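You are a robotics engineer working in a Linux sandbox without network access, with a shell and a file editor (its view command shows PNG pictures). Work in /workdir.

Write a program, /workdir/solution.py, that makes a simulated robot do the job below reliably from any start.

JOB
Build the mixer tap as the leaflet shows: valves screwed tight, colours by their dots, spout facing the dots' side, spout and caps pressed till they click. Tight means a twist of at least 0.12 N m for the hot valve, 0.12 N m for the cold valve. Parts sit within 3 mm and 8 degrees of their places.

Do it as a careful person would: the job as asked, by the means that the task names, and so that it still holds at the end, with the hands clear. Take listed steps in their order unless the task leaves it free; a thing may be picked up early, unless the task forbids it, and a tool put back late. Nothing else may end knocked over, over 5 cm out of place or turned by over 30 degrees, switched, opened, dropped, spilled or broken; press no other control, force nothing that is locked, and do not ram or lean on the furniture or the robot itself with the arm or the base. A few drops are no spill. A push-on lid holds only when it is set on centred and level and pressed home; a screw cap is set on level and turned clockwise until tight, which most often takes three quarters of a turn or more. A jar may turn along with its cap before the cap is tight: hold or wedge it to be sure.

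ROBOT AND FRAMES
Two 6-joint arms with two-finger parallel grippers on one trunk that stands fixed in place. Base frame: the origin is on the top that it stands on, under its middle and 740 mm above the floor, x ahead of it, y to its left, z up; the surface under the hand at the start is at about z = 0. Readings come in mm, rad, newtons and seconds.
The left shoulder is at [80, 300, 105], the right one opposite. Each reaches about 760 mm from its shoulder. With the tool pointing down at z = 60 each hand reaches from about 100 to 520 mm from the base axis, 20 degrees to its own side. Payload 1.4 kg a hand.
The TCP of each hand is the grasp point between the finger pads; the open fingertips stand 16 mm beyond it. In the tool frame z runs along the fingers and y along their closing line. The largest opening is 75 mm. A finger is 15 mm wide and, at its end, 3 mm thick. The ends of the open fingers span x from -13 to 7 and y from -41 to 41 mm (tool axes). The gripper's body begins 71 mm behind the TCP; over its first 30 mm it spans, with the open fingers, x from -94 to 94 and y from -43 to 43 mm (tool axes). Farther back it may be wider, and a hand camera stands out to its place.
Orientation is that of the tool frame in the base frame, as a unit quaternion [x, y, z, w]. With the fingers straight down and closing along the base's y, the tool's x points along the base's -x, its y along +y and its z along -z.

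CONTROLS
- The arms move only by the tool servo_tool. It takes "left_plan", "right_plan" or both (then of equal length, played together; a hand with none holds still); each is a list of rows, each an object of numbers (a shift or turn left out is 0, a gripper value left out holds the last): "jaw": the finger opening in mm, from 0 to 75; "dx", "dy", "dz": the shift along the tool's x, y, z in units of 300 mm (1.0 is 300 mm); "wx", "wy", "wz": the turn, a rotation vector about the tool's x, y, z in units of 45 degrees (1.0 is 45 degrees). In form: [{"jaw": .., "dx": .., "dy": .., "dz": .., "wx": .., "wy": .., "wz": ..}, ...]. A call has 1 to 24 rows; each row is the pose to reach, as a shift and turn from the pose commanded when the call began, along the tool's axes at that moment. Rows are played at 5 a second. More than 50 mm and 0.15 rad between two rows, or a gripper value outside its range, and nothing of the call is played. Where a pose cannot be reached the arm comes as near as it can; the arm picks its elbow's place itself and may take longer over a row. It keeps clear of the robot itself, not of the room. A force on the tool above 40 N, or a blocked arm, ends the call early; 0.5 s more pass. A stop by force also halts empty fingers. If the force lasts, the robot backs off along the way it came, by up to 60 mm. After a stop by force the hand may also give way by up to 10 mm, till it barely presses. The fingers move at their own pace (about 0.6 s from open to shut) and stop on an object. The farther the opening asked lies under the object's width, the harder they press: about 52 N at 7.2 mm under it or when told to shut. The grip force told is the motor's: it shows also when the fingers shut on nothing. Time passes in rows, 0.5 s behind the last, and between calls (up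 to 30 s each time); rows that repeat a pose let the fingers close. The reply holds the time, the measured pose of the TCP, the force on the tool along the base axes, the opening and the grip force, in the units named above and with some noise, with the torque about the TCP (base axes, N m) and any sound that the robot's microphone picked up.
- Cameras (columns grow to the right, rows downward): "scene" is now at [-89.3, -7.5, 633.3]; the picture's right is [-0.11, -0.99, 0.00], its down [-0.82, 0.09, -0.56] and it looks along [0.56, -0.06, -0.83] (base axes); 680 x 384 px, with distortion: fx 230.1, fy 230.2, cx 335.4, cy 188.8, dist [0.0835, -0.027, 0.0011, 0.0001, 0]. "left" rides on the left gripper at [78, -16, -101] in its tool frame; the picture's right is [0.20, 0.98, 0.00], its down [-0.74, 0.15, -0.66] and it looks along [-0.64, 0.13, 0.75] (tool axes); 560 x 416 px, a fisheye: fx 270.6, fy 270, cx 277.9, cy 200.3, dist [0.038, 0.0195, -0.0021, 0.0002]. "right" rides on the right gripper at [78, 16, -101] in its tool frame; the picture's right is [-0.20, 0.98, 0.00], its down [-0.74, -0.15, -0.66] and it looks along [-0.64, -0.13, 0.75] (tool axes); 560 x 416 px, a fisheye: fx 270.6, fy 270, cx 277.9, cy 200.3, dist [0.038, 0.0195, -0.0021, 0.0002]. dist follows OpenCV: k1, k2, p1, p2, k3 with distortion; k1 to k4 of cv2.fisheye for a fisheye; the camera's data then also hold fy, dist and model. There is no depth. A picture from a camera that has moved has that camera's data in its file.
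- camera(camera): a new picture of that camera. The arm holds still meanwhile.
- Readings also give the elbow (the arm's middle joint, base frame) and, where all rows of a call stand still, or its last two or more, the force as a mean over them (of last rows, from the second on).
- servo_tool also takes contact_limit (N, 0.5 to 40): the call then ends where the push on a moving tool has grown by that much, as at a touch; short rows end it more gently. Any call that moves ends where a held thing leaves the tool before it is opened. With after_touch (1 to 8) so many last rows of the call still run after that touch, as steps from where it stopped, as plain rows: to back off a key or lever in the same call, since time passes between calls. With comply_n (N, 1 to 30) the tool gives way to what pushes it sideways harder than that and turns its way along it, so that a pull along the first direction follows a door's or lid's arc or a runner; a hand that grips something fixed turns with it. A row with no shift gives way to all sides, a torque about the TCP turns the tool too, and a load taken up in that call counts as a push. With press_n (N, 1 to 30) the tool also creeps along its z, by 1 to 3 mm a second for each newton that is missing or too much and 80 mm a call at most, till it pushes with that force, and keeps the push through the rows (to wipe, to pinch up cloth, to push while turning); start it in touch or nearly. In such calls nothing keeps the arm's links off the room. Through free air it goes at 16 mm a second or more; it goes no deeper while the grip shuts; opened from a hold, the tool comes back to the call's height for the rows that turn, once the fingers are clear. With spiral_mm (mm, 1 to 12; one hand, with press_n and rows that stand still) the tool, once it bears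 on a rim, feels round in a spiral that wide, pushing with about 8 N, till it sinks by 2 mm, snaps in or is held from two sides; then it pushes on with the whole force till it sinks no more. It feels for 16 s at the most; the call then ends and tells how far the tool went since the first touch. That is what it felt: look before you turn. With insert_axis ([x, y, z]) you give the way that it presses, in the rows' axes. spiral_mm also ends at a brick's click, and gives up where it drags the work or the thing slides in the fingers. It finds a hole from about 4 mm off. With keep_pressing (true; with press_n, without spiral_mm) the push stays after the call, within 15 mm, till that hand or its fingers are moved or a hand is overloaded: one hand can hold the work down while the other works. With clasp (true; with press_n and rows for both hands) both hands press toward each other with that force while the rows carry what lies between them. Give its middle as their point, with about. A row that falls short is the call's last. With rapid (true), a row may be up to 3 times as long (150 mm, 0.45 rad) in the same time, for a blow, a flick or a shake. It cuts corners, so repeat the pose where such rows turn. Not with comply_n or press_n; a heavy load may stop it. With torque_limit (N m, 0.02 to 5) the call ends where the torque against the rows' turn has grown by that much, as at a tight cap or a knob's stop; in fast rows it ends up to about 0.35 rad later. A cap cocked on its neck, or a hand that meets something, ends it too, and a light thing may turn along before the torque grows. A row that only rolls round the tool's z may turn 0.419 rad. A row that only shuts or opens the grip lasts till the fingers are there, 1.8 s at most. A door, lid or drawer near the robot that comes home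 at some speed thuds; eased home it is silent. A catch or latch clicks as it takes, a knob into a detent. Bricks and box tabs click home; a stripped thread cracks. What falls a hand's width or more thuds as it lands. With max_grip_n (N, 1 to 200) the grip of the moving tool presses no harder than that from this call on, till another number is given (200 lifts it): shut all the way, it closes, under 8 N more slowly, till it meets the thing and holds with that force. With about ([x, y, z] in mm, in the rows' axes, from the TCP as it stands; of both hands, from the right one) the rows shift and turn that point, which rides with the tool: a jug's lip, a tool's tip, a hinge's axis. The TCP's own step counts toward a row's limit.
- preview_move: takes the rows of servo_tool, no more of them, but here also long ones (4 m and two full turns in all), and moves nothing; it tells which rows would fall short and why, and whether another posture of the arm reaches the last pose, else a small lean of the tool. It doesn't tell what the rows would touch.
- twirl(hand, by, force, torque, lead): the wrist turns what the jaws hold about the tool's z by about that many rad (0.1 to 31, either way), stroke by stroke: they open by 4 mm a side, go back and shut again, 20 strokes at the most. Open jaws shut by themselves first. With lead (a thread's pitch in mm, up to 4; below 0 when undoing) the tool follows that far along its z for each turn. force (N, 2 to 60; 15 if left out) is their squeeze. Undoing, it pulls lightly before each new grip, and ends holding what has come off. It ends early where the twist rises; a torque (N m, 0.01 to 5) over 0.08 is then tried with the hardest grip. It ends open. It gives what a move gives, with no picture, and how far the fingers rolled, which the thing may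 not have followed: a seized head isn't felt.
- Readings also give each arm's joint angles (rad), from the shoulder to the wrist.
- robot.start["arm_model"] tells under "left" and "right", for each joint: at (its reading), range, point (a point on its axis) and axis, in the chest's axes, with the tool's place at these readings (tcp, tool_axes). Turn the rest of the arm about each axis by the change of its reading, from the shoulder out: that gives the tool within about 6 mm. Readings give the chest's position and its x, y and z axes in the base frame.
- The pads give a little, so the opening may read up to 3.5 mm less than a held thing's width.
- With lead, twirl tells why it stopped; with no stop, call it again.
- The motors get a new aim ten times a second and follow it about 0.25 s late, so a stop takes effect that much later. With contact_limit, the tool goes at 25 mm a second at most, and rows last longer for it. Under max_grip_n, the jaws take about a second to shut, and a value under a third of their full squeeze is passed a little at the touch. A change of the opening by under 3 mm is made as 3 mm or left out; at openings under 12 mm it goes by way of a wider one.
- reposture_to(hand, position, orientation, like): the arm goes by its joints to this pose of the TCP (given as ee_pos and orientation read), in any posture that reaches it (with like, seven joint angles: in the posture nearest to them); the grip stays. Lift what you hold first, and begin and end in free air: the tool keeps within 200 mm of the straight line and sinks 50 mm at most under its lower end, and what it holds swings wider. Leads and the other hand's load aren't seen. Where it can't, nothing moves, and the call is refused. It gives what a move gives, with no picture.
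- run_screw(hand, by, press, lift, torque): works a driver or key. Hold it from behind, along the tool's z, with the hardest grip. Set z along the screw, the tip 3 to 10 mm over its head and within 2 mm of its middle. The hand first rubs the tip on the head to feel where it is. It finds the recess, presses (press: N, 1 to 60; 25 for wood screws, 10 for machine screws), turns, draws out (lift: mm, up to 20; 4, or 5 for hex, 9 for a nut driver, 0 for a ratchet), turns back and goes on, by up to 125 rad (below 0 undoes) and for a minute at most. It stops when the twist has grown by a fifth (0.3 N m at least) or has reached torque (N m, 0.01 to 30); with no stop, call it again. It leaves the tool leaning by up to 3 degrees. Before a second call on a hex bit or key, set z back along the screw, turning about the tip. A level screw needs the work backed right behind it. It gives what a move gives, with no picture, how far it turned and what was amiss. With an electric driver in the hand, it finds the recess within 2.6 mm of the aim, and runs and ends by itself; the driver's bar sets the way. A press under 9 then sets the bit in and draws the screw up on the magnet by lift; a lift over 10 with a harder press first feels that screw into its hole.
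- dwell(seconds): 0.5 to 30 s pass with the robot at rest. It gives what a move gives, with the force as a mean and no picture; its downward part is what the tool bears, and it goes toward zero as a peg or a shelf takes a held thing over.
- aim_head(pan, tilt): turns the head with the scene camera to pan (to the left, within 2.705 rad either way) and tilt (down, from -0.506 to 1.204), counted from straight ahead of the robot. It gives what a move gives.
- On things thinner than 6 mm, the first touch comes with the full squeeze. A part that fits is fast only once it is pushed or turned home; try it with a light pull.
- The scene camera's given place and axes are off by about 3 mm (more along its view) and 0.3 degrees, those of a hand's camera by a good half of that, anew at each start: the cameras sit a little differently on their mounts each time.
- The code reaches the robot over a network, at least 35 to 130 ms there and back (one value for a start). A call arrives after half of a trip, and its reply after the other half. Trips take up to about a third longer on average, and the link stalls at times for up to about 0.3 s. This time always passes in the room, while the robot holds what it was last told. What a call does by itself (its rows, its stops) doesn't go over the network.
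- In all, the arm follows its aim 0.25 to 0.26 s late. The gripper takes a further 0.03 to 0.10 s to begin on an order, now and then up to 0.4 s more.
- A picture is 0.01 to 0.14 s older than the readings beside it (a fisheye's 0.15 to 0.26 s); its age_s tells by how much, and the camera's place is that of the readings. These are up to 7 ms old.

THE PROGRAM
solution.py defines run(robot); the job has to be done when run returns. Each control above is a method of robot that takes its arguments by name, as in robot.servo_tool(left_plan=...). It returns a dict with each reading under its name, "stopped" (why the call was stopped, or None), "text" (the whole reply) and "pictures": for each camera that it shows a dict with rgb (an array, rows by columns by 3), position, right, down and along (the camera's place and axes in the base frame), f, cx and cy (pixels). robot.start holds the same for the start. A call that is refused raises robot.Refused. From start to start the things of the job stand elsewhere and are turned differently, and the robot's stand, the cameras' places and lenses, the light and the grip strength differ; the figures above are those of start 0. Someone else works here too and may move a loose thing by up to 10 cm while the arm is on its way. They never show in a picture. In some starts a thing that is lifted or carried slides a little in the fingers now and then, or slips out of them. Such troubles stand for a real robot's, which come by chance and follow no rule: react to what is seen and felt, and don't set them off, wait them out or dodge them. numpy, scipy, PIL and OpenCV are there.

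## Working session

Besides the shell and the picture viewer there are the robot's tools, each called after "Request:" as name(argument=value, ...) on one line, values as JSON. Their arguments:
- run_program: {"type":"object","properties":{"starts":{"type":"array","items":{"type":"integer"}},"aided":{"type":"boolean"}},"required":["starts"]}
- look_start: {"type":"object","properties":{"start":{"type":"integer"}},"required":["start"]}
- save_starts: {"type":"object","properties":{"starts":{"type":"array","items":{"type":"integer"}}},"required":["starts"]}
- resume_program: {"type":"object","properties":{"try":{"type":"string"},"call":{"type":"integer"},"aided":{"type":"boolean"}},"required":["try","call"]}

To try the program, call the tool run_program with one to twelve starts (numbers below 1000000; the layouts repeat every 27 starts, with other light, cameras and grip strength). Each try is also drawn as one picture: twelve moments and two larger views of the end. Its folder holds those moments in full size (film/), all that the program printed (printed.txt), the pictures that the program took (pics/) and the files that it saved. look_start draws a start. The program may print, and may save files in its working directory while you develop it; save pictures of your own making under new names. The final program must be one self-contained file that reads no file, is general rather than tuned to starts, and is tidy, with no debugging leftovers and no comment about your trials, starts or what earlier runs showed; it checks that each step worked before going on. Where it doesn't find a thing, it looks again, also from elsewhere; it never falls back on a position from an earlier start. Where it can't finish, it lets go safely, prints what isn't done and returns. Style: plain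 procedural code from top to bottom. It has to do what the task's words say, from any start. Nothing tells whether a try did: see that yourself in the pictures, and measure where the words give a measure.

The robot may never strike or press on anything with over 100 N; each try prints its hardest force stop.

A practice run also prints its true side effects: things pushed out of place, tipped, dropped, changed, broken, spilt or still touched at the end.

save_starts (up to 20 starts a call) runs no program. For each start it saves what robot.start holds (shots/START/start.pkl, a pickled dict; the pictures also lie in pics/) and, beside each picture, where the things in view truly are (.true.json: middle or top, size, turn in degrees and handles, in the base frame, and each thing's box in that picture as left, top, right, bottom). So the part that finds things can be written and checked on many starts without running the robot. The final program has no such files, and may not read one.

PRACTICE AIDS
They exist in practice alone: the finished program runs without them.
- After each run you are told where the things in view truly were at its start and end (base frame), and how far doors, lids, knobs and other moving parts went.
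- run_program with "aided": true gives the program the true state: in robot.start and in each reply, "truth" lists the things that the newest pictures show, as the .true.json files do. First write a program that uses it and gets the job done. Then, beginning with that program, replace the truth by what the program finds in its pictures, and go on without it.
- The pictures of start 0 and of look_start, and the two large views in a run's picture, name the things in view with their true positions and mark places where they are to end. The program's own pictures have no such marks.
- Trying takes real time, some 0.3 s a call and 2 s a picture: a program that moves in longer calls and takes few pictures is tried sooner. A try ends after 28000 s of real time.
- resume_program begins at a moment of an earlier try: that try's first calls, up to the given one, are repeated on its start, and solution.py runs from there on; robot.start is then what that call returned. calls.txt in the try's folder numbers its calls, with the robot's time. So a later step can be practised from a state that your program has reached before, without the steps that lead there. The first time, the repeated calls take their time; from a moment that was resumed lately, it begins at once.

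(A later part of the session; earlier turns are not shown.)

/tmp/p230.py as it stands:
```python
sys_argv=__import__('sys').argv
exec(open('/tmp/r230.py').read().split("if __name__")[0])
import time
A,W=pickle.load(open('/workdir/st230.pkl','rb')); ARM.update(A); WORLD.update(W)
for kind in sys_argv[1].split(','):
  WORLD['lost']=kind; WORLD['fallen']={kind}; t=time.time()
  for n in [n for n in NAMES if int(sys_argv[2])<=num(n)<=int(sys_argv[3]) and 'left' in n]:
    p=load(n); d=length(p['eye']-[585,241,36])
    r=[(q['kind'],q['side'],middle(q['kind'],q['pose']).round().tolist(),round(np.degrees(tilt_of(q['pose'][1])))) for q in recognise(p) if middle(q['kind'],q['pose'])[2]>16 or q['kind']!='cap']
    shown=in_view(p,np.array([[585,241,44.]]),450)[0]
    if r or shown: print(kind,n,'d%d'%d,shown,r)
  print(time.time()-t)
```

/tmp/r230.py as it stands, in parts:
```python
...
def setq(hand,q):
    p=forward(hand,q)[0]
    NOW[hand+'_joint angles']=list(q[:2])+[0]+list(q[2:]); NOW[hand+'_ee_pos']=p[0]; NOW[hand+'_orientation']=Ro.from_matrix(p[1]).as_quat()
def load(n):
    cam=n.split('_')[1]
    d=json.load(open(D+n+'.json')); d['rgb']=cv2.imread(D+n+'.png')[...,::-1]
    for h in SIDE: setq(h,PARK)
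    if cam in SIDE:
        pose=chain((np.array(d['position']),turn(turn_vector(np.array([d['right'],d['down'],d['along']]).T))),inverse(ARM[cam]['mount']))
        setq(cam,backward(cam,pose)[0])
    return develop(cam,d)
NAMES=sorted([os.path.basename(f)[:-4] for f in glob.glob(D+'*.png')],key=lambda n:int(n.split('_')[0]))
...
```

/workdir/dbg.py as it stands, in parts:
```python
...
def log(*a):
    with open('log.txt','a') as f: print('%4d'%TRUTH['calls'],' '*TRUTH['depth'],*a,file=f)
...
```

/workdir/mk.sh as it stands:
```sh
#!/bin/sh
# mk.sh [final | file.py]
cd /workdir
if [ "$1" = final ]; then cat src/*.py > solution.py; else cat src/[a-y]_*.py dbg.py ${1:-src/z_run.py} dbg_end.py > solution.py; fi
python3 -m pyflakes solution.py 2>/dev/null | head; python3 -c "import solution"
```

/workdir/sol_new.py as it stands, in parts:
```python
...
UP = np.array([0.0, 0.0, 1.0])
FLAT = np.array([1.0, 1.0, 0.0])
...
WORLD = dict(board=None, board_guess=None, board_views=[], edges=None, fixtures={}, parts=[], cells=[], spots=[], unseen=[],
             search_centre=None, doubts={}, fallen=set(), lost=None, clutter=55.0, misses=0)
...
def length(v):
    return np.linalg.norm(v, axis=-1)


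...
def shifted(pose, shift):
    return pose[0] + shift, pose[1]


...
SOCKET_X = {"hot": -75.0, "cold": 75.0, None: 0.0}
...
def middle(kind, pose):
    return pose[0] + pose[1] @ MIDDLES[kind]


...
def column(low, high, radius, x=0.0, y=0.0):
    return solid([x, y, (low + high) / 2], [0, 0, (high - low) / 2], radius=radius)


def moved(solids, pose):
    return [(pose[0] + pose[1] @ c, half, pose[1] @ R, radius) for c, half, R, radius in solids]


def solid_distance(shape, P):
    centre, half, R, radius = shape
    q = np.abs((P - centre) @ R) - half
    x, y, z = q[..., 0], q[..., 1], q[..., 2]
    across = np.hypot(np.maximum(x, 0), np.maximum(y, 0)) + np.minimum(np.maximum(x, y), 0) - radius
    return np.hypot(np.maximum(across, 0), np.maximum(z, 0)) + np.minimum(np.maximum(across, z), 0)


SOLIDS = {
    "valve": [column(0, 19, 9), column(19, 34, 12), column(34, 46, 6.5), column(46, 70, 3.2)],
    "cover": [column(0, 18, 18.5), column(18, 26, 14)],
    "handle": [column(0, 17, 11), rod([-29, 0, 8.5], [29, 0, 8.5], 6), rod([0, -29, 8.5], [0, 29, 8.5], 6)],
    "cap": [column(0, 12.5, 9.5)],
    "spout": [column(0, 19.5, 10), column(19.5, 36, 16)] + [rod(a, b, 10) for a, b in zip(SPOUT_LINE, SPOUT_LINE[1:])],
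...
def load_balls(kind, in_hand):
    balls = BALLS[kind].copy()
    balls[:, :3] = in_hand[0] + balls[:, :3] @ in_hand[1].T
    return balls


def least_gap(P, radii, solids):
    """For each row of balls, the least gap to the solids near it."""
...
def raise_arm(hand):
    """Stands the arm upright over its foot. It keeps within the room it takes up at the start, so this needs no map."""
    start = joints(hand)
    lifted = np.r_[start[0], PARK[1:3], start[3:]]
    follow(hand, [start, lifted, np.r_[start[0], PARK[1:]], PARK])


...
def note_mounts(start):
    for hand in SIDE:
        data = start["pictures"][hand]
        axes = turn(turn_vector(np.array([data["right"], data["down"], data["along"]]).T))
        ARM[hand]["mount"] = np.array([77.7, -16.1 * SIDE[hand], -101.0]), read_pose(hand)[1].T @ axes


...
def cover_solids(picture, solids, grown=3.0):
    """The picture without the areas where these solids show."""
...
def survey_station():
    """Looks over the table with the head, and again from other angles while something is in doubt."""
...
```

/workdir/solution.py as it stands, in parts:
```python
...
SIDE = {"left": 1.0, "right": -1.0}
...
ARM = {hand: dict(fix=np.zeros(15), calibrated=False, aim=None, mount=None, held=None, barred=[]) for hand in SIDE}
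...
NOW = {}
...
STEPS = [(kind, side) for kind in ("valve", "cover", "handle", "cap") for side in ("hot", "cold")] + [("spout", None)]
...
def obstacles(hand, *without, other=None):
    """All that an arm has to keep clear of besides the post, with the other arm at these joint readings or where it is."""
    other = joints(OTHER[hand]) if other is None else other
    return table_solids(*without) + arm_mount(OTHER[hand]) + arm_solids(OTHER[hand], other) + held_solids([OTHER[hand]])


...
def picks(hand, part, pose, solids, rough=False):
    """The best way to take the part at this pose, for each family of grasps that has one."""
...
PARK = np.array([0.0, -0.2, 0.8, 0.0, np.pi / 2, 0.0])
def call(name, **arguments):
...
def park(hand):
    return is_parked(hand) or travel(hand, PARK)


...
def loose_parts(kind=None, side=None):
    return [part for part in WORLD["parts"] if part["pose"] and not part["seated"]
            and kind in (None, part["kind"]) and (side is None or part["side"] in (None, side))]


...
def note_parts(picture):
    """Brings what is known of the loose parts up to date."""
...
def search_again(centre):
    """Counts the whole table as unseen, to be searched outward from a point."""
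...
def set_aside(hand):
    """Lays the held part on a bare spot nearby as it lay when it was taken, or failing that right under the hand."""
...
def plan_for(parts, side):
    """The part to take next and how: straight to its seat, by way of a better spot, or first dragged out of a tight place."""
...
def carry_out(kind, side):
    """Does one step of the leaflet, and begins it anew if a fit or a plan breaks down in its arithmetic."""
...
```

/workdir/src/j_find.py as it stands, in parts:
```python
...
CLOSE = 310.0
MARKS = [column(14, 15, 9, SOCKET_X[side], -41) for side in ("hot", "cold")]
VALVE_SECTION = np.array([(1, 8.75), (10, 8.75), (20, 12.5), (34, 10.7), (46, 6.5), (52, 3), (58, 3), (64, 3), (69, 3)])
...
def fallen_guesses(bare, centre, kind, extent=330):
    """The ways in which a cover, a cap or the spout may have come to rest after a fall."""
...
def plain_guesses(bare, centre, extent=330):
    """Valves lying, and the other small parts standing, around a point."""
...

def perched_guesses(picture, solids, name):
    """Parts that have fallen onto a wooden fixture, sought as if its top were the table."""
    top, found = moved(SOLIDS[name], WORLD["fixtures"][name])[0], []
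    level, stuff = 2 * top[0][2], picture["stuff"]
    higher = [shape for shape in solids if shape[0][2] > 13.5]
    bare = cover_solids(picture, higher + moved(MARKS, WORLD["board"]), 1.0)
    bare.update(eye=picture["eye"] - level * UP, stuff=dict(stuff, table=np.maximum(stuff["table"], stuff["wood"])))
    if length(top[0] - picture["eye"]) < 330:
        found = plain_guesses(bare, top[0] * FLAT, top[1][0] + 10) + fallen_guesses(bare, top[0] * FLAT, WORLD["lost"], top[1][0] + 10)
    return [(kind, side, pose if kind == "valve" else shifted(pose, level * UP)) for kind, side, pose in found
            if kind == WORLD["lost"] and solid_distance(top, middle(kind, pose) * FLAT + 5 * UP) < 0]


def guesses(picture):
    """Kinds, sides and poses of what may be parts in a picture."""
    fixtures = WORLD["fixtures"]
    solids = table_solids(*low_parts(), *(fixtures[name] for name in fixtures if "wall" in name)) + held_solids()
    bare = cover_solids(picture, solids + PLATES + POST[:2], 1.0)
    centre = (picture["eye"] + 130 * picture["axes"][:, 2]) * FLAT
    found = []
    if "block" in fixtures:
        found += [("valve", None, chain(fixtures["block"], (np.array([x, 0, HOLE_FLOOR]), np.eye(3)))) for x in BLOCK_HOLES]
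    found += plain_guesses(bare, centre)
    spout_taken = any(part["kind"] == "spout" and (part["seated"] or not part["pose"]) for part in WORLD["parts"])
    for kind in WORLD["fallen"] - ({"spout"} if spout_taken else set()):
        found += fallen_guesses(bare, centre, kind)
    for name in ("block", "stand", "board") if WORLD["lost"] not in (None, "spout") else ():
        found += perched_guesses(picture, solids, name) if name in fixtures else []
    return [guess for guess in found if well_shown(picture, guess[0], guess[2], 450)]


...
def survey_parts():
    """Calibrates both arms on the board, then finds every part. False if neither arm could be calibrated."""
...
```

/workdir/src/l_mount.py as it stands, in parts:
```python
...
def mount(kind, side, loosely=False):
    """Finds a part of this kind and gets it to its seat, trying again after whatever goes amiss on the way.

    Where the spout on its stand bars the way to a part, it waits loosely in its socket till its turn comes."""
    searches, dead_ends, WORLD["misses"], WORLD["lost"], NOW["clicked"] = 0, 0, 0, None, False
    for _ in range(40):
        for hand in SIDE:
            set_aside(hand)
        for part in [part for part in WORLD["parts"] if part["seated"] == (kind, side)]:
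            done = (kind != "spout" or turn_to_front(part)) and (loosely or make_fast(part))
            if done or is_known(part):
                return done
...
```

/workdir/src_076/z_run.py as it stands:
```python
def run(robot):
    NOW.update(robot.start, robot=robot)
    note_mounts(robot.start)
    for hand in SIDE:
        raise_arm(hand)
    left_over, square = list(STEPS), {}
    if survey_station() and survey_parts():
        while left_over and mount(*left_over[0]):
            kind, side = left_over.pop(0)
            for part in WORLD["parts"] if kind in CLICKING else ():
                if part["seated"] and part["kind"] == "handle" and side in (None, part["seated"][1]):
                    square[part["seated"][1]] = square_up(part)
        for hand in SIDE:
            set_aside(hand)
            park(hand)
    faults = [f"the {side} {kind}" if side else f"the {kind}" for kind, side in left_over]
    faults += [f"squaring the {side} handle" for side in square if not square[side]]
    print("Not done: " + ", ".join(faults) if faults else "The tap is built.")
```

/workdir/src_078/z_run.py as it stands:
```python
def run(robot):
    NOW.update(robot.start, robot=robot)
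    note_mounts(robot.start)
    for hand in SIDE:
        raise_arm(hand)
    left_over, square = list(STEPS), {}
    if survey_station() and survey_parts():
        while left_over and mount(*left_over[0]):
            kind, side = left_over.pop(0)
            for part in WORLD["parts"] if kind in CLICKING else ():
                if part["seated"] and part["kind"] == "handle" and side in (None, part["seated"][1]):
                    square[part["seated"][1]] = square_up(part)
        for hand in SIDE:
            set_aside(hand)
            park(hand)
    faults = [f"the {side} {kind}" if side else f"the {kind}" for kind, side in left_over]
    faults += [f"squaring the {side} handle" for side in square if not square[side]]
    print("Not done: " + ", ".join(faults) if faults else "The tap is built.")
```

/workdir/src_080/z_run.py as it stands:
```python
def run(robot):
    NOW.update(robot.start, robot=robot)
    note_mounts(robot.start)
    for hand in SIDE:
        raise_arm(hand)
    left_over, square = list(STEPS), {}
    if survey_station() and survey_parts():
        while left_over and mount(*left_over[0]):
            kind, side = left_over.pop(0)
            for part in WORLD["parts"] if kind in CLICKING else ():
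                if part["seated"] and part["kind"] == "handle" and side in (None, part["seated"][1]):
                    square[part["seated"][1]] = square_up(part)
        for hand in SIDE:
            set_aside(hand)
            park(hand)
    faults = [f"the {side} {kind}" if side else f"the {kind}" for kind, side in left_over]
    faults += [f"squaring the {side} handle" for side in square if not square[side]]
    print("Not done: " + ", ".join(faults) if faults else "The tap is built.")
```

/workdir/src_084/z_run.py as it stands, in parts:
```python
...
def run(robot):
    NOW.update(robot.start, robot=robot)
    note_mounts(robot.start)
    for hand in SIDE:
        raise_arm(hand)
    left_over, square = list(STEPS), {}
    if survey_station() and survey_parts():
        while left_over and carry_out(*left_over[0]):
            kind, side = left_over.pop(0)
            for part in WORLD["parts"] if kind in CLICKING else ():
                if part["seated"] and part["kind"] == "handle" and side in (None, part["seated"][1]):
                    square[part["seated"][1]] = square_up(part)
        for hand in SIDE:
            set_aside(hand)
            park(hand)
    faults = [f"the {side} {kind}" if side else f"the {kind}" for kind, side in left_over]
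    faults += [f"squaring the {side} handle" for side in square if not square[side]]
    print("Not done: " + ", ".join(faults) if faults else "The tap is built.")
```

```bash
cd /workdir && python3 - <<'E'
p='/workdir/src/j_find.py'; s=open(p).read()
old=s[s.index('def perched_guesses('):s.index('def guesses(picture):')]
new='''def perched_guesses(picture, solids, name):
    """How a lost part may rest on a wooden fixture, whose top is searched as if it were the table. The dots are no caps."""
    top, kind, stuff = moved(SOLIDS[name], WORLD["fixtures"][name])[0], WORLD["lost"], picture["stuff"]
    centre, extent, level = top[0] * FLAT, top[1][0] + 10, 2 * top[0][2]
    if length(top[0] - picture["eye"]) > 330:
        return []
    higher = [shape for shape in solids if shape[0][2] > 13.5] + moved(DOTS, WORLD["board"]) * (kind == "cap")
    bare = cover_solids(picture, higher, 1.0)
    bare.update(eye=picture["eye"] - level * UP, stuff=dict(stuff, table=np.maximum(stuff["table"], stuff["wood"])))
    found = []
    for seen, side, pose in plain_guesses(bare, centre, extent) + fallen_guesses(bare, centre, kind, extent):
        if seen == kind and (kind == "valve" or abs(pose[1][2, 2]) > 0.7):
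            pose = pose if kind == "valve" else shifted(pose, level * UP)
            balls = load_balls(kind, pose)
            over = solid_distance(top, middle(kind, pose) * FLAT + 5 * UP) < 0
            found += [(kind, side, pose)] * int(over and least_gap(balls[None, :, :3], balls[:, 3], higher)[0] > -3)
    return found


'''
s=s.replace(old,new)
s=s.replace('MARKS = [column(14, 15, 9, SOCKET_X[side], -41)','DOTS = [column(14, 24, 16, SOCKET_X[side], -41)')
open(p,'w').write(s)
E
cat src/*.py > sol_new.py; time OMP_NUM_THREADS=1 python3 /tmp/fp.py 10 24; python3 /tmp/p230.py handle 603 660
```

```text
pictures 309
handle 605_left d246 True [('handle', None, [587.0, 242.0, 34.0], 0)]
handle 607_left d263 True [('handle', None, [587.0, 242.0, 34.0], 0)]
handle 609_left d252 True [('handle', None, [587.0, 241.0, 34.0], 0)]
handle 611_left d262 True [('handle', None, [588.0, 241.0, 34.0], 0)]
handle 613_left d251 True [('handle', None, [586.0, 241.0, 35.0], 0)]
handle 615_left d216 True [('handle', None, [587.0, 245.0, 35.0], 0)]
handle 626_left d240 True [('handle', None, [586.0, 241.0, 34.0], 0)]
handle 628_left d212 True [('handle', None, [586.0, 240.0, 34.0], 0)]
handle 631_left d331 True []
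handle 637_left d165 True [('handle', None, [589.0, 242.0, 35.0], 0)]
handle 643_left d252 True [('handle', None, [587.0, 243.0, 34.0], 0)]
handle 651_left d209 True []
handle 655_left d218 True [('handle', None, [586.0, 244.0, 35.0], 0)]
handle 657_left d368 True []
12.372403383255005
real	1m12.371s
user	2m20.164s
sys	0m0.586s
```

```bash
cd /workdir && cat > /tmp/pl230.py <<'E'
exec(open('/tmp/r230.py').read().split("if __name__")[0])
A,W=pickle.load(open('/workdir/st230.pkl','rb')); ARM.update(A); WORLD.update(W)
WORLD['lost']='handle'; WORLD['fallen']={'handle'}
note_parts(load('626_left'))
for h in SIDE: setq(h,PARK)
part=loose_parts('handle')[0]; print(part['pose'])
for p in picks('left',part,part['pose'],obstacles('left',part)): print(p['score'],p['width'],p['tool'][0],np.degrees(np.arccos(-p['tool'][1][2,2])))
p=plan_for([part],'cold')[1]; print(p and {k:v for k,v in p.items() if k in('score','spot','way','gain','width')})
cams=[l.split()[0] for l in open('/workdir/runs/084_start230/calls.txt') if 'camera' in l]
print(dict(zip(NAMES[3:],cams))['601_left'])
E
python3 /tmp/pl230.py
cat > t_230.py <<'E'
def run(robot):
    A,W=pickle.load(open('/workdir/st230.pkl','rb')); NOW.update(robot.start,robot=robot); ARM.update(A); WORLD.update(W)
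    call('dwell',seconds=.5)
    WORLD['fallen']={'handle'}; search_again(np.array([500.,230,0])); WORLD['unseen']=WORLD['unseen'][:0]
    for step in STEPS[5:6]: print(step,carry_out(*step))
    for hand in SIDE: set_aside(hand); park(hand)
E
./mk.sh t_230.py; grep -n "^def run" solution.py
```

```text
(array([586.3, 241.3,  25.7]), array([[ 0.3, -1. , -0. ],
       [ 1. ,  0.3,  0. ],
       [ 0. , -0. ,  1. ]]))
-0.6450009782885406 57.0 [581.1 242.6  44.9] 20.493901885045528
-0.7152959338263533 57.0 [580.2 242.8  44.5] 30.493868451622852
-0.8696876147473388 57.0 [579.7 243.   43.8] 38.493853379439805
-0.9882889753562462 57.0 [579.4 243.   43.1] 44.493845182892755
-1.0484871075887177 57.0 [579.2 243.1  42.7] 47.493841717923665
-1.109283658696127 57.0 [579.1 243.1  42.2] 50.49383857056592
-1.1706800879793198 57.0 [579.  243.1  41.7] 53.49383568394302
-1.94872277677366 30.0 [580.9 238.2  44.5] 30.394834170889816
-2.127614317751999 30.0 [580.4 237.9  43.8] 38.394474853432705
-2.207415196877224 30.0 [581.6 238.6  44.9] 20.39563316146416
-2.2674438319495214 30.0 [580.1 237.7  43.1] 44.39427967923071
-2.3391037597544737 30.0 [580.  237.7  42.7] 47.39419722095802
-2.411831310195671 30.0 [579.9 237.6  42.2] 50.3941223462279
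-2.4854915114923672 30.0 [579.8 237.5  41.7] 53.3940536953453
{'width': np.float64(57.0), 'score': np.float64(-0.6450009782885406)}
547
2813:def run(robot):
2820:def run(robot):
```

Request:
resume_program(try="084_start230", call=547, aided=false)

```text
start 230: the program ran to its end; ended at 1327 s after 1 calls; force stops 0; side effects: none; picture: runs/086_start230/film.png
truly, at the start (base frame, mm): valve cover middle [639.0, 179.0, 13.0], turned 112.0 degrees; cross handle middle [679.0, 336.0, 9.0], turned -77.0 degrees; valve cover middle [179.0, 173.0, 13.0], turned 27.0 degrees; cross handle middle [140.0, -167.0, 9.0], turned -155.0 degrees; hot valve middle [448.0, 125.0, 15.0], turned -59.0 degrees; index cap middle [106.0, -107.0, 6.0], turned -93.0 degrees; cold valve middle [601.0, 127.0, 11.0], turned 146.0 degrees; index cap middle [429.0, 335.0, 6.0], turned -99.0 degrees; spout middle [260.0, -104.0, 88.0], turned -135.0 degrees; tap leaflet middle [589.0, -110.0, 133.0], turned -134.0 degrees
truly, at the end (base frame, mm): valve cover middle [272.0, 60.0, 75.0], turned 80.0 degrees; cross handle middle [585.0, 241.0, 36.0], turned -101.0 degrees; valve cover middle [378.0, 166.0, 75.0], turned -48.0 degrees; cross handle middle [378.0, 166.0, 97.0], turned -47.0 degrees; hot valve middle [378.0, 166.0, 77.0], turned -51.0 degrees; index cap middle [106.0, -107.0, 6.0], turned -93.0 degrees; cold valve middle [272.0, 60.0, 77.0], turned 136.0 degrees; index cap middle [429.0, 335.0, 6.0], turned -99.0 degrees; spout middle [260.0, -104.0, 88.0], turned -135.0 degrees; tap leaflet middle [589.0, -110.0, 133.0], turned -134.0 degrees
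Traceback (most recent call last):
  File "solution.py", line 2821, in run
    try: _run(robot)
         ~~~~^^^^^^^
  File "solution.py", line 2817, in run
    for step in STEPS[5:6]: print(step,carry_out(*step))
                                       ^^^^^^^^^
NameError: name 'carry_out' is not defined
```

```bash
cd /workdir && sed -i 's/carry_out(\*step)/mount(*step)/' t_230.py && ./mk.sh t_230.py
```

```text
(no output)
```

Request:
resume_program(try="084_start230", call=547, aided=false)

```text
start 230: the program ran to its end; ended at 1447 s after 71 calls; force stops 0; side effects: none; picture: runs/087_start230/film.png
truly, at the start (base frame, mm): valve cover middle [639.0, 179.0, 13.0], turned 112.0 degrees; cross handle middle [679.0, 336.0, 9.0], turned -77.0 degrees; valve cover middle [179.0, 173.0, 13.0], turned 27.0 degrees; cross handle middle [140.0, -167.0, 9.0], turned -155.0 degrees; hot valve middle [448.0, 125.0, 15.0], turned -59.0 degrees; index cap middle [106.0, -107.0, 6.0], turned -93.0 degrees; cold valve middle [601.0, 127.0, 11.0], turned 146.0 degrees; index cap middle [429.0, 335.0, 6.0], turned -99.0 degrees; spout middle [260.0, -104.0, 88.0], turned -135.0 degrees; tap leaflet middle [589.0, -110.0, 133.0], turned -134.0 degrees
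truly, at the end (base frame, mm): valve cover middle [272.0, 60.0, 75.0], turned 80.0 degrees; cross handle middle [273.0, 60.0, 97.0], turned -122.0 degrees; valve cover middle [378.0, 166.0, 75.0], turned -48.0 degrees; cross handle middle [378.0, 166.0, 97.0], turned -47.0 degrees; hot valve middle [378.0, 166.0, 77.0], turned -51.0 degrees; index cap middle [106.0, -107.0, 6.0], turned -93.0 degrees; cold valve middle [272.0, 60.0, 77.0], turned 136.0 degrees; index cap middle [429.0, 335.0, 6.0], turned -99.0 degrees; spout middle [260.0, -104.0, 88.0], turned -135.0 degrees
('handle', 'cold') True
```

```bash
cd /workdir && cut -c1-200 runs/087_start230/log.txt; sed -n '/^def square_up/,/^def nut_grips/p' src/l_mount.py
```

```text
   1  parts [' spout [ 291.1 -135.3    7. ] t0', 'cold cap [428.5 336.7  -0.1] t0', 'hot cap [ 106.3 -108.     0.2] t0']
   1  mount handle cold
   1   look_on_seat handle cold
   2    off_seat pic  handle [274.6  60.7  88.5] t0 -> None 
   4    look_at [274.6  60.7  97. ] 150 220  handle [274.6  60.7  88.5] t0 -> pic 
   4    off_seat pic  handle [274.6  60.7  88.5] t0 -> None 
   7    look_at [274.6  60.7  97. ] 200 280  handle [274.6  60.7  88.5] t0 -> pic 
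   7    off_seat pic  handle [274.6  60.7  88.5] t0 -> None 
   7   look_on_seat -> None 
  11   look_at [477.9 235.2   0. ] 240 330 -> pic 
  13    look_at [587.5 241.4  42.9] 130 200  handle [587.5 241.4  25.9] t0 -> pic 
  13    refit pic  handle [588.2 241.5  25.7] t0 -> True 
  15    look_at [588.3 241.3  41.6] 130 200  handle [588.3 241.3  24.6] t1 -> pic 
  15    refit pic  handle [587.8 240.3  26.2] t0 -> True 
  17    look_at [587.7 240.2  43.4] 130 200  handle [587.7 240.2  26.4] t1 -> pic 
  17    refit pic  handle [587.9 240.9  26.4] t0 -> True 
  17   is_upturned  handle [587.5 241.4  25.9] t0 -> False 
  17   plan_for [ handle [587.7 240.6  28. ] t0] cold -> [ handle [587.7 240.6  28. ] t0, plan left w57 j75 s-0.5 tool [582.1 242.9  46.8] lean 30] 
  17   pick_up  handle [587.7 240.6  28. ] t0 plan left w57 j75 s-0.5 tool [582.1 242.9  46.8] lean 30
  19    refit pic  handle [587.7 240.6  28. ] t0 -> True 
  26    lower left [583.9 243.4  45. ] t150 6 [-0.5  0.2  0.9] 8 -> True at [584.1 243.6  44.9] F [ 0.7 -0.1  1.4] w 75.0
  27    grip 56.4 at [583.8 243.6  44.1] F [ 1.2 -0.4  1.3] w 56.4
  29    grip 56.4 at [583.3 243.7  62.1] F [ 0.1 -0.1 -2.3] w 56.4
  30    measure_held -> True shift [-0.7  0.4 -1.1] turn [-0.3  0.4  0.1]
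  30   pick_up -> True 
  30   put_in_place left cold False
  30    feed left [75.   0.  88.5] t0
  32     grip 56.4 at [267.9  65.7 137.9] F [ 0.8 -0.8  1.1] w 56.4
  34     observe own -> sd 1.3 b0.3 foot [ 77.2  -3.8 119.4] t1.1 y179.7
  36     watch -> True eye [200. 120. 257.]
  37     observe oth -> sd 0.6 b0.5 foot [ 77.4  -4.9 119.7] t1.0 y179.6
  41     observe own -> sd 0.7 b0.3 foot [ 74.8  -0.4 118.6] t0.3 y179.9
  42     observe oth -> None b0.5 foot [ 74.8  -0.4 118.6] t0.3 y179.9
  48     lower left [272.9  63.7 129.4] t150 -> True at [273.2  63.9 129.2] F [ 0.5 -1.   0. ] w 56.4
  60     lower left [272.9  63.6 104.9] t150 -> False at [273.4  63.2 105.3] F [-1.7  1.4 11.4] w 56.2
  61     grip 56.2 at [273.4  63.2 105.3] F [-1.4  1.7 11.4] w 56.2
  63     observe own -> sd 1.1 b0.3 foot [74.7  0.5 91.7] t0.4 y-180.0
  64     observe oth -> sd 0.6 b0.5 foot [74.7  0.2 91.8] t0.4 y-180.0
  64    feed -> True 
  68   put_in_place -> None 
  69   off_seat pic  handle [274.6  60.7  88.5] t0 -> [-0.49, 0.006, 0.5] 
  69  mount -> True 
  71  cpu 15.776952275
def square_up(part):
    """Looks at a mounted handle, and turns it back if two views in a row show that it isn't square to the board.

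    False if it was last seen well out of square."""
    foot, yaws, out = part["pose"][0], [], 0
    for _ in range(10):
        picture = look_at(foot + 33 * UP, 130, 210)
        seen = picture and off_seat(picture, part, [0.4, 0.4, 0.6], 0.5, np.radians(np.arange(-40, 41, 10)))
        yaws += [seen["yaw"]] if seen else []
        if seen and len(yaws) > 1 and abs(yaws[-1] - yaws[-2]) < 1.5 * SQUARE:
            out = np.mean(yaws[-4:])
            if abs(out) < SQUARE:
                break
            if turn_by(part, swung(part["pose"], foot, out), -out):
                yaws, out = [], 0
    return abs(out) < 2 * SQUARE


def nut_grips(board, side, yaws, lean, high):
```

```bash
cd /workdir && python3 - <<'E'
s=open('src/z_run.py').read()
s=s.replace('''    note_mounts(robot.start)
    for hand in SIDE:
        raise_arm(hand)
    left_over, square = list(STEPS), {}
    if survey_station() and survey_parts():
''','''    A,W=pickle.load(open('/workdir/st230.pkl','rb')); ARM.update(A); WORLD.update(W)
    call('dwell',seconds=.5)
    WORLD['fallen']={'handle'}; search_again(np.array([500.,230,0])); WORLD['unseen']=WORLD['unseen'][:0]
    left_over, square = list(STEPS[5:]), {}
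    if True:
''')
open('t_230.py','w').write(s)
E
./mk.sh t_230.py; python3 - <<'E'
import glob,re,os
n=0;ev=[]
for d in sorted(glob.glob('/workdir/runs/0[6-8]*_start*')):
    if not os.path.exists(d+'/log.txt'): continue
    L=open(d+'/log.txt').read().split('\n')
    if not any('survey_parts' in l for l in L): continue
    n+=1; cur=None
    for i,l in enumerate(L):
        m=re.match(r'\s*\d+\s+mount (\w+) (\w+)',l)
        if m: cur=m.groups()
        m=re.match(r'\s*(\d+)\s+grip ([\d.]+) at (\[.*?\])',l)
        if m and float(m.group(2))<3 and not any(w in L[i-1] for w in('lower',)):
            ev.append((os.path.basename(d),m.group(1),cur,m.group(3),open(d+'/printed.txt').read().strip()[-40:]))
print(n,len(ev))
for e in ev: print(*e)
E
```

```text
105 47
062_start96 602 ('handle', 'cold') [166.4 182.6  37.9] The tap is built.
062_start98 293 ('cover', 'hot') [281.5 179.5  92.9] The tap is built.
062_start98 464 ('handle', 'cold') [323.3 345.3  87.8] The tap is built.
071_start103 281 ('valve', 'hot') [370.6 185.2  91.2] :11s', '4:13! 49', '6:2', '5:2', '4:8s']
071_start92 646 ('valve', 'cold') [241.9 146.5 126.7] '5:13s', '4:13s', '6:14s', '5:7', '4:4']
072_start102 335 ('valve', 'hot') [292.9 128.7  92.7] Not done: the cold cap, the spout
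072_start102 540 ('cover', 'hot') [347.2 151.4 119.1] Not done: the cold cap, the spout
072_start102 631 ('handle', 'hot') [332.8 144.7 146.5] Not done: the cold cap, the spout
072_start102 818 ('cap', 'cold') [220.9  39.8 151.9] Not done: the cold cap, the spout
072_start109 263 ('valve', 'cold') [219.2 111.   95.2] The tap is built.
072_start109 360 ('cover', 'hot') [294.5 162.9 121.2] The tap is built.
072_start109 510 ('handle', 'cold') [192.4  48.3 148.2] The tap is built.
072_start109 670 ('spout', 'None') [258.3  69.9 136. ] The tap is built.
072_start96 146 ('valve', 'hot') [381.5 209.1 110.5] The tap is built.
072_start96 505 ('handle', 'hot') [369.5 181.1 142. ] The tap is built.
072_start96 581 ('cap', 'hot') [124.3 -25.3  70.7] The tap is built.
073_start121 1049 ('handle', 'cold') [258.1  74.3 135.8] The tap is built.
074_start128 502 ('handle', 'hot') [228.7 173.3  38.6] The tap is built.
074_start131 413 ('cover', 'hot') [172.1 -17.4  80.1] The tap is built.
074_start131 489 ('cover', 'cold') [163.8 -35.6  45.6] The tap is built.
074_start138 386 ('cover', 'hot') [331.4 307.2 129.1] The tap is built.
075_start132 223 ('valve', 'cold') [381.2 506.9  92. ] The tap is built.
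075_start132 446 ('handle', 'hot') [333.3 222.4 106.3] The tap is built.
075_start139 164 ('valve', 'hot') [362.2 -84.2 115.7] The tap is built.
075_start139 476 ('valve', 'cold') [229.8  74.2  93.1] The tap is built.
075_start139 702 ('handle', 'hot') [ 349.1 -148.9   36.8] The tap is built.
075_start142 315 ('cover', 'cold') [169.1  59.4  43.4] The tap is built.
075_start142 332 ('cover', 'cold') [186.7  49.3  74.2] The tap is built.
075_start144 214 ('valve', 'cold') [561.4 239.8  99.3] The tap is built.
075_start144 475 ('handle', 'hot') [445.5 154.6  37.8] The tap is built.
076_start142 390 ('handle', 'cold') [ 143.3 -135.8  114.3] The tap is built.
076_start150 296 ('cover', 'hot') [280.9 171.3  79.5] The tap is built.
076_start154 382 ('cover', 'cold') [158.1 137.1 125.4] The tap is built.
076_start158 249 ('valve', 'cold') [423.9 440.7  32.9] The tap is built.
076_start159 606 ('spout', 'None') [268.7  66.9 173. ] The tap is built.
078_start162 78 ('valve', 'hot') [518.5 266.3  41.3] The tap is built.
078_start162 380 ('handle', 'hot') [202.9 121.2  78.3] The tap is built.
078_start162 574 ('handle', 'hot') [292.1 258.6  86.7] The tap is built.
078_start165 495 ('cover', 'cold') [255.6 425.8  94.4] The tap is built.
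080_start174 225 ('valve', 'hot') [199.6 -89.   39.1] The tap is built.
080_start178 209 ('valve', 'cold') [237.4 -55.6 111.1] The tap is built.
080_start178 418 ('cover', 'hot') [ 450.4 -175.2   37.8] The tap is built.
080_start182 126 ('valve', 'hot') [478.6 295.6  37.8] The tap is built.
080_start184 475 ('handle', 'cold') [347.2  13.6 131.4] The tap is built.
081_start187 208 ('valve', 'cold') [638.8 185.6  38.9] The tap is built.
081_start192 483 ('handle', 'cold') [191.5 391.1  38. ] The tap is built.
081_start193 285 ('valve', 'cold') [282.9 178.7 102.3] The tap is built.
```

Request:
resume_program(try="084_start230", call=547, aided=false)

```text
start 230: the program ran to its end; ended at 1818 s after 268 calls; force stops 0; side effects: none; picture: runs/088_start230/film.png
truly, at the start (base frame, mm): valve cover middle [639.0, 179.0, 13.0], turned 112.0 degrees; cross handle middle [679.0, 336.0, 9.0], turned -77.0 degrees; valve cover middle [179.0, 173.0, 13.0], turned 27.0 degrees; cross handle middle [140.0, -167.0, 9.0], turned -155.0 degrees; hot valve middle [448.0, 125.0, 15.0], turned -59.0 degrees; index cap middle [106.0, -107.0, 6.0], turned -93.0 degrees; cold valve middle [601.0, 127.0, 11.0], turned 146.0 degrees; index cap middle [429.0, 335.0, 6.0], turned -99.0 degrees; spout middle [260.0, -104.0, 88.0], turned -135.0 degrees; tap leaflet middle [589.0, -110.0, 133.0], turned -134.0 degrees
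truly, at the end (base frame, mm): valve cover middle [272.0, 60.0, 75.0], turned 80.0 degrees; cross handle middle [272.0, 60.0, 97.0], turned -134.0 degrees; valve cover middle [378.0, 166.0, 75.0], turned -48.0 degrees; cross handle middle [378.0, 166.0, 97.0], turned -46.0 degrees; index cap middle [272.0, 60.0, 113.0], turned 80.0 degrees; spout middle [295.0, 143.0, 123.0], turned -135.0 degrees
The tap is built.
```

```bash
cd /workdir && python3 - <<'E'
p='src/l_mount.py'; s=open(p).read()
old='''    Where the spout on its stand bars the way to a part, it waits loosely in its socket till its turn comes."""'''
assert old in s
s=s.replace(old,'''    A part that isn't on the table counts as lost, and is then sought on top of the fixtures too.
    Where the spout on its stand bars the way to a part, it waits loosely in its socket till its turn comes."""''')
open(p,'w').write(s)
E
./mk.sh final; cp -r src src_089; diff sol_084.py solution.py; awk 'length>140' solution.py | wc -l; python3 - <<'E'
import ast,builtins,symtable,collections
src=open('/workdir/solution.py').read(); tree=ast.parse(src)
top=symtable.symtable(src,'s','exec'); defined={s.get_name() for s in top.get_symbols() if s.is_assigned() or s.is_imported() or s.is_namespace()}
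def walk(t):
    yield t
    for c in t.get_children(): yield from walk(c)
print('undefined',{s.get_name() for t in walk(top) for s in t.get_symbols() if s.is_global() and s.is_referenced() and s.get_name() not in defined and not hasattr(builtins,s.get_name())})
used=collections.Counter(n.id for n in ast.walk(tree) if isinstance(n,ast.Name) and isinstance(n.ctx,ast.Load))
print('unused globals',[n for n in defined if not used[n]])
for f in ast.walk(tree):
    if isinstance(f,ast.FunctionDef):
        ld={n.id for n in ast.walk(f) if isinstance(n,ast.Name) and isinstance(n.ctx,ast.Load)}
        u={n.id for n in ast.walk(f) if isinstance(n,ast.Name) and isinstance(n.ctx,ast.Store)}|{a.arg for a in f.args.args}
        if u-ld-{'_'}: print('unused local',f.name,u-ld-{'_'})
print([w for w in('open(','pickle','truth','np.load','imread') if w in src])
E
```

```text
17c17
<              search_centre=None, doubts={}, fallen=set(), clutter=55.0, misses=0)
---
>              search_centre=None, doubts={}, fallen=set(), lost=None, clutter=55.0, misses=0)
1039a1040
>     warmest = 0.3 if picture["camera"] in SIDE else 0.42
1041,1042c1042,1043
<                 dark=dark, paper=ramp(bright, 1.2, 1.5) * plain, wood=ramp(warm, 0.06, 0.11) * ramp(warm, 0.3, 0.22), red=ruddy,
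<                 brass=ramp(warm, 0.12, 0.24) * (1 - ruddy), blue=ramp(warm, -0.04, -0.13))
---
>                 dark=dark, paper=ramp(bright, 1.2, 1.5) * plain, wood=ramp(warm, 0.06, 0.11) * ramp(warm, warmest, warmest - 0.08),
>                 red=ruddy, brass=ramp(warm, 0.12, 0.24) * (1 - ruddy), blue=ramp(warm, -0.04, -0.13))
1193c1194
<     """How far from the board the table's colour ends in one of the board's directions."""
---
>     """How far from the board the table's colour ends in one of the board's directions, beyond the arms that stand on it."""
1195c1196,1197
<     distances = np.arange(150, 900, 6.0)
---
>     distances = np.arange(150, 1200, 6.0)
>     distances = distances[distances > max((arm_foot(hand) - origin) @ axes @ outward for hand in SIDE)][:125]
1463a1466,1476
> def find_holders(pictures):
>     """How well the spout's stand shows. The valve block looks much like it, so each is sought first in turn."""
>     searches, others, pairs = [("stand", YAWS[::6], 0.3), ("block", YAWS[:7:6], 0.45)], WORLD["fixtures"], []
>     for order in (searches, searches[::-1]):
>         WORLD["fixtures"] = dict(others)
>         scores = {name: find_fixture(without(pictures, "stand", "block"), name, turns, least) for name, turns, least in order}
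>         pairs.append((scores, WORLD["fixtures"]))
>     scores, WORLD["fixtures"] = max(pairs, key=lambda pair: sum(pair[0].values()))
>     return scores["stand"]
> 
> 
1481,1483c1494
<     scores.append(find_fixture(pictures, "stand", YAWS[::6], 0.3))
<     find_fixture(without(pictures, "stand"), "block", YAWS[:7:6], 0.45)
<     return min(scores) > 0.45
---
>     return min(*scores, find_holders(pictures)) > 0.45
1610a1622
> DOTS = [column(14, 24, 16, SOCKET_X[side], -41) for side in ("hot", "cold")]
1680c1692
< def fallen_guesses(bare, centre, kind):
---
> def fallen_guesses(bare, centre, kind, extent=330):
1692c1704
<         for score, (spot, _) in locate([bare], name, centre, 330, 2, count=4):
---
>         for score, (spot, _) in locate([bare], name, centre, extent, 2, count=4):
1707,1711c1719,1720
< def guesses(picture):
<     """Kinds, sides and poses of what may be parts in a picture."""
<     solids = table_solids(*low_parts(), *(WORLD["fixtures"][name] for name in WORLD["fixtures"] if "wall" in name))
<     bare = cover_solids(picture, solids + held_solids() + PLATES + POST[:2], 1.0)
<     centre = (picture["eye"] + 130 * picture["axes"][:, 2]) * FLAT
---
> def plain_guesses(bare, centre, extent=330):
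>     """Valves lying, and the other small parts standing, around a point."""
1713,1714d1721
<     if "block" in WORLD["fixtures"]:
<         found += [("valve", None, chain(WORLD["fixtures"]["block"], (np.array([x, 0, HOLE_FLOOR]), np.eye(3)))) for x in BLOCK_HOLES]
1717c1724
<         for score, place in locate([bare], name, centre, 330, 2.5, count=3 if side else 5):
---
>         for score, place in locate([bare], name, centre, extent, 2.5, count=3 if side else 5):
1722a1730,1761
>     return found
> 
> 
> def perched_guesses(picture, solids, name):
>     """How a lost part may rest on a wooden fixture, whose top is searched as if it were the table. The dots are no caps."""
>     top, kind, stuff = moved(SOLIDS[name], WORLD["fixtures"][name])[0], WORLD["lost"], picture["stuff"]
>     centre, extent, level = top[0] * FLAT, top[1][0] + 10, 2 * top[0][2]
>     if length(top[0] - picture["eye"]) > 330:
>         return []
>     higher = [shape for shape in solids if shape[0][2] > 13.5] + moved(DOTS, WORLD["board"]) * (kind == "cap")
>     bare = cover_solids(picture, higher, 1.0)
>     bare.update(eye=picture["eye"] - level * UP, stuff=dict(stuff, table=np.maximum(stuff["table"], stuff["wood"])))
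>     found = []
>     for seen, side, pose in plain_guesses(bare, centre, extent) + fallen_guesses(bare, centre, kind, extent):
>         if seen == kind and (kind == "valve" or abs(pose[1][2, 2]) > 0.7):
>             pose = pose if kind == "valve" else shifted(pose, level * UP)
>             balls = load_balls(kind, pose)
>             over = solid_distance(top, middle(kind, pose) * FLAT + 5 * UP) < 0
>             found += [(kind, side, pose)] * int(over and least_gap(balls[None, :, :3], balls[:, 3], higher)[0] > -3)
>     return found
> 
> 
> def guesses(picture):
>     """Kinds, sides and poses of what may be parts in a picture."""
>     fixtures = WORLD["fixtures"]
>     solids = table_solids(*low_parts(), *(fixtures[name] for name in fixtures if "wall" in name)) + held_solids()
>     bare = cover_solids(picture, solids + PLATES + POST[:2], 1.0)
>     centre = (picture["eye"] + 130 * picture["axes"][:, 2]) * FLAT
>     found = []
>     if "block" in fixtures:
>         found += [("valve", None, chain(fixtures["block"], (np.array([x, 0, HOLE_FLOOR]), np.eye(3)))) for x in BLOCK_HOLES]
>     found += plain_guesses(bare, centre)
1725a1765,1766
>     for name in ("block", "stand", "board") if WORLD["lost"] not in (None, "spout") else ():
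>         found += perched_guesses(picture, solids, name) if name in fixtures else []
2612a2654
>     A part that isn't on the table counts as lost, and is then sought on top of the fixtures too.
2614c2656
<     searches, dead_ends, WORLD["misses"], NOW["clicked"] = 0, 0, 0, False
---
>     searches, dead_ends, WORLD["misses"], WORLD["lost"], NOW["clicked"] = 0, 0, 0, None, False
2627a2670
>             WORLD["lost"] = kind
0
undefined set()
unused globals []
[]
```

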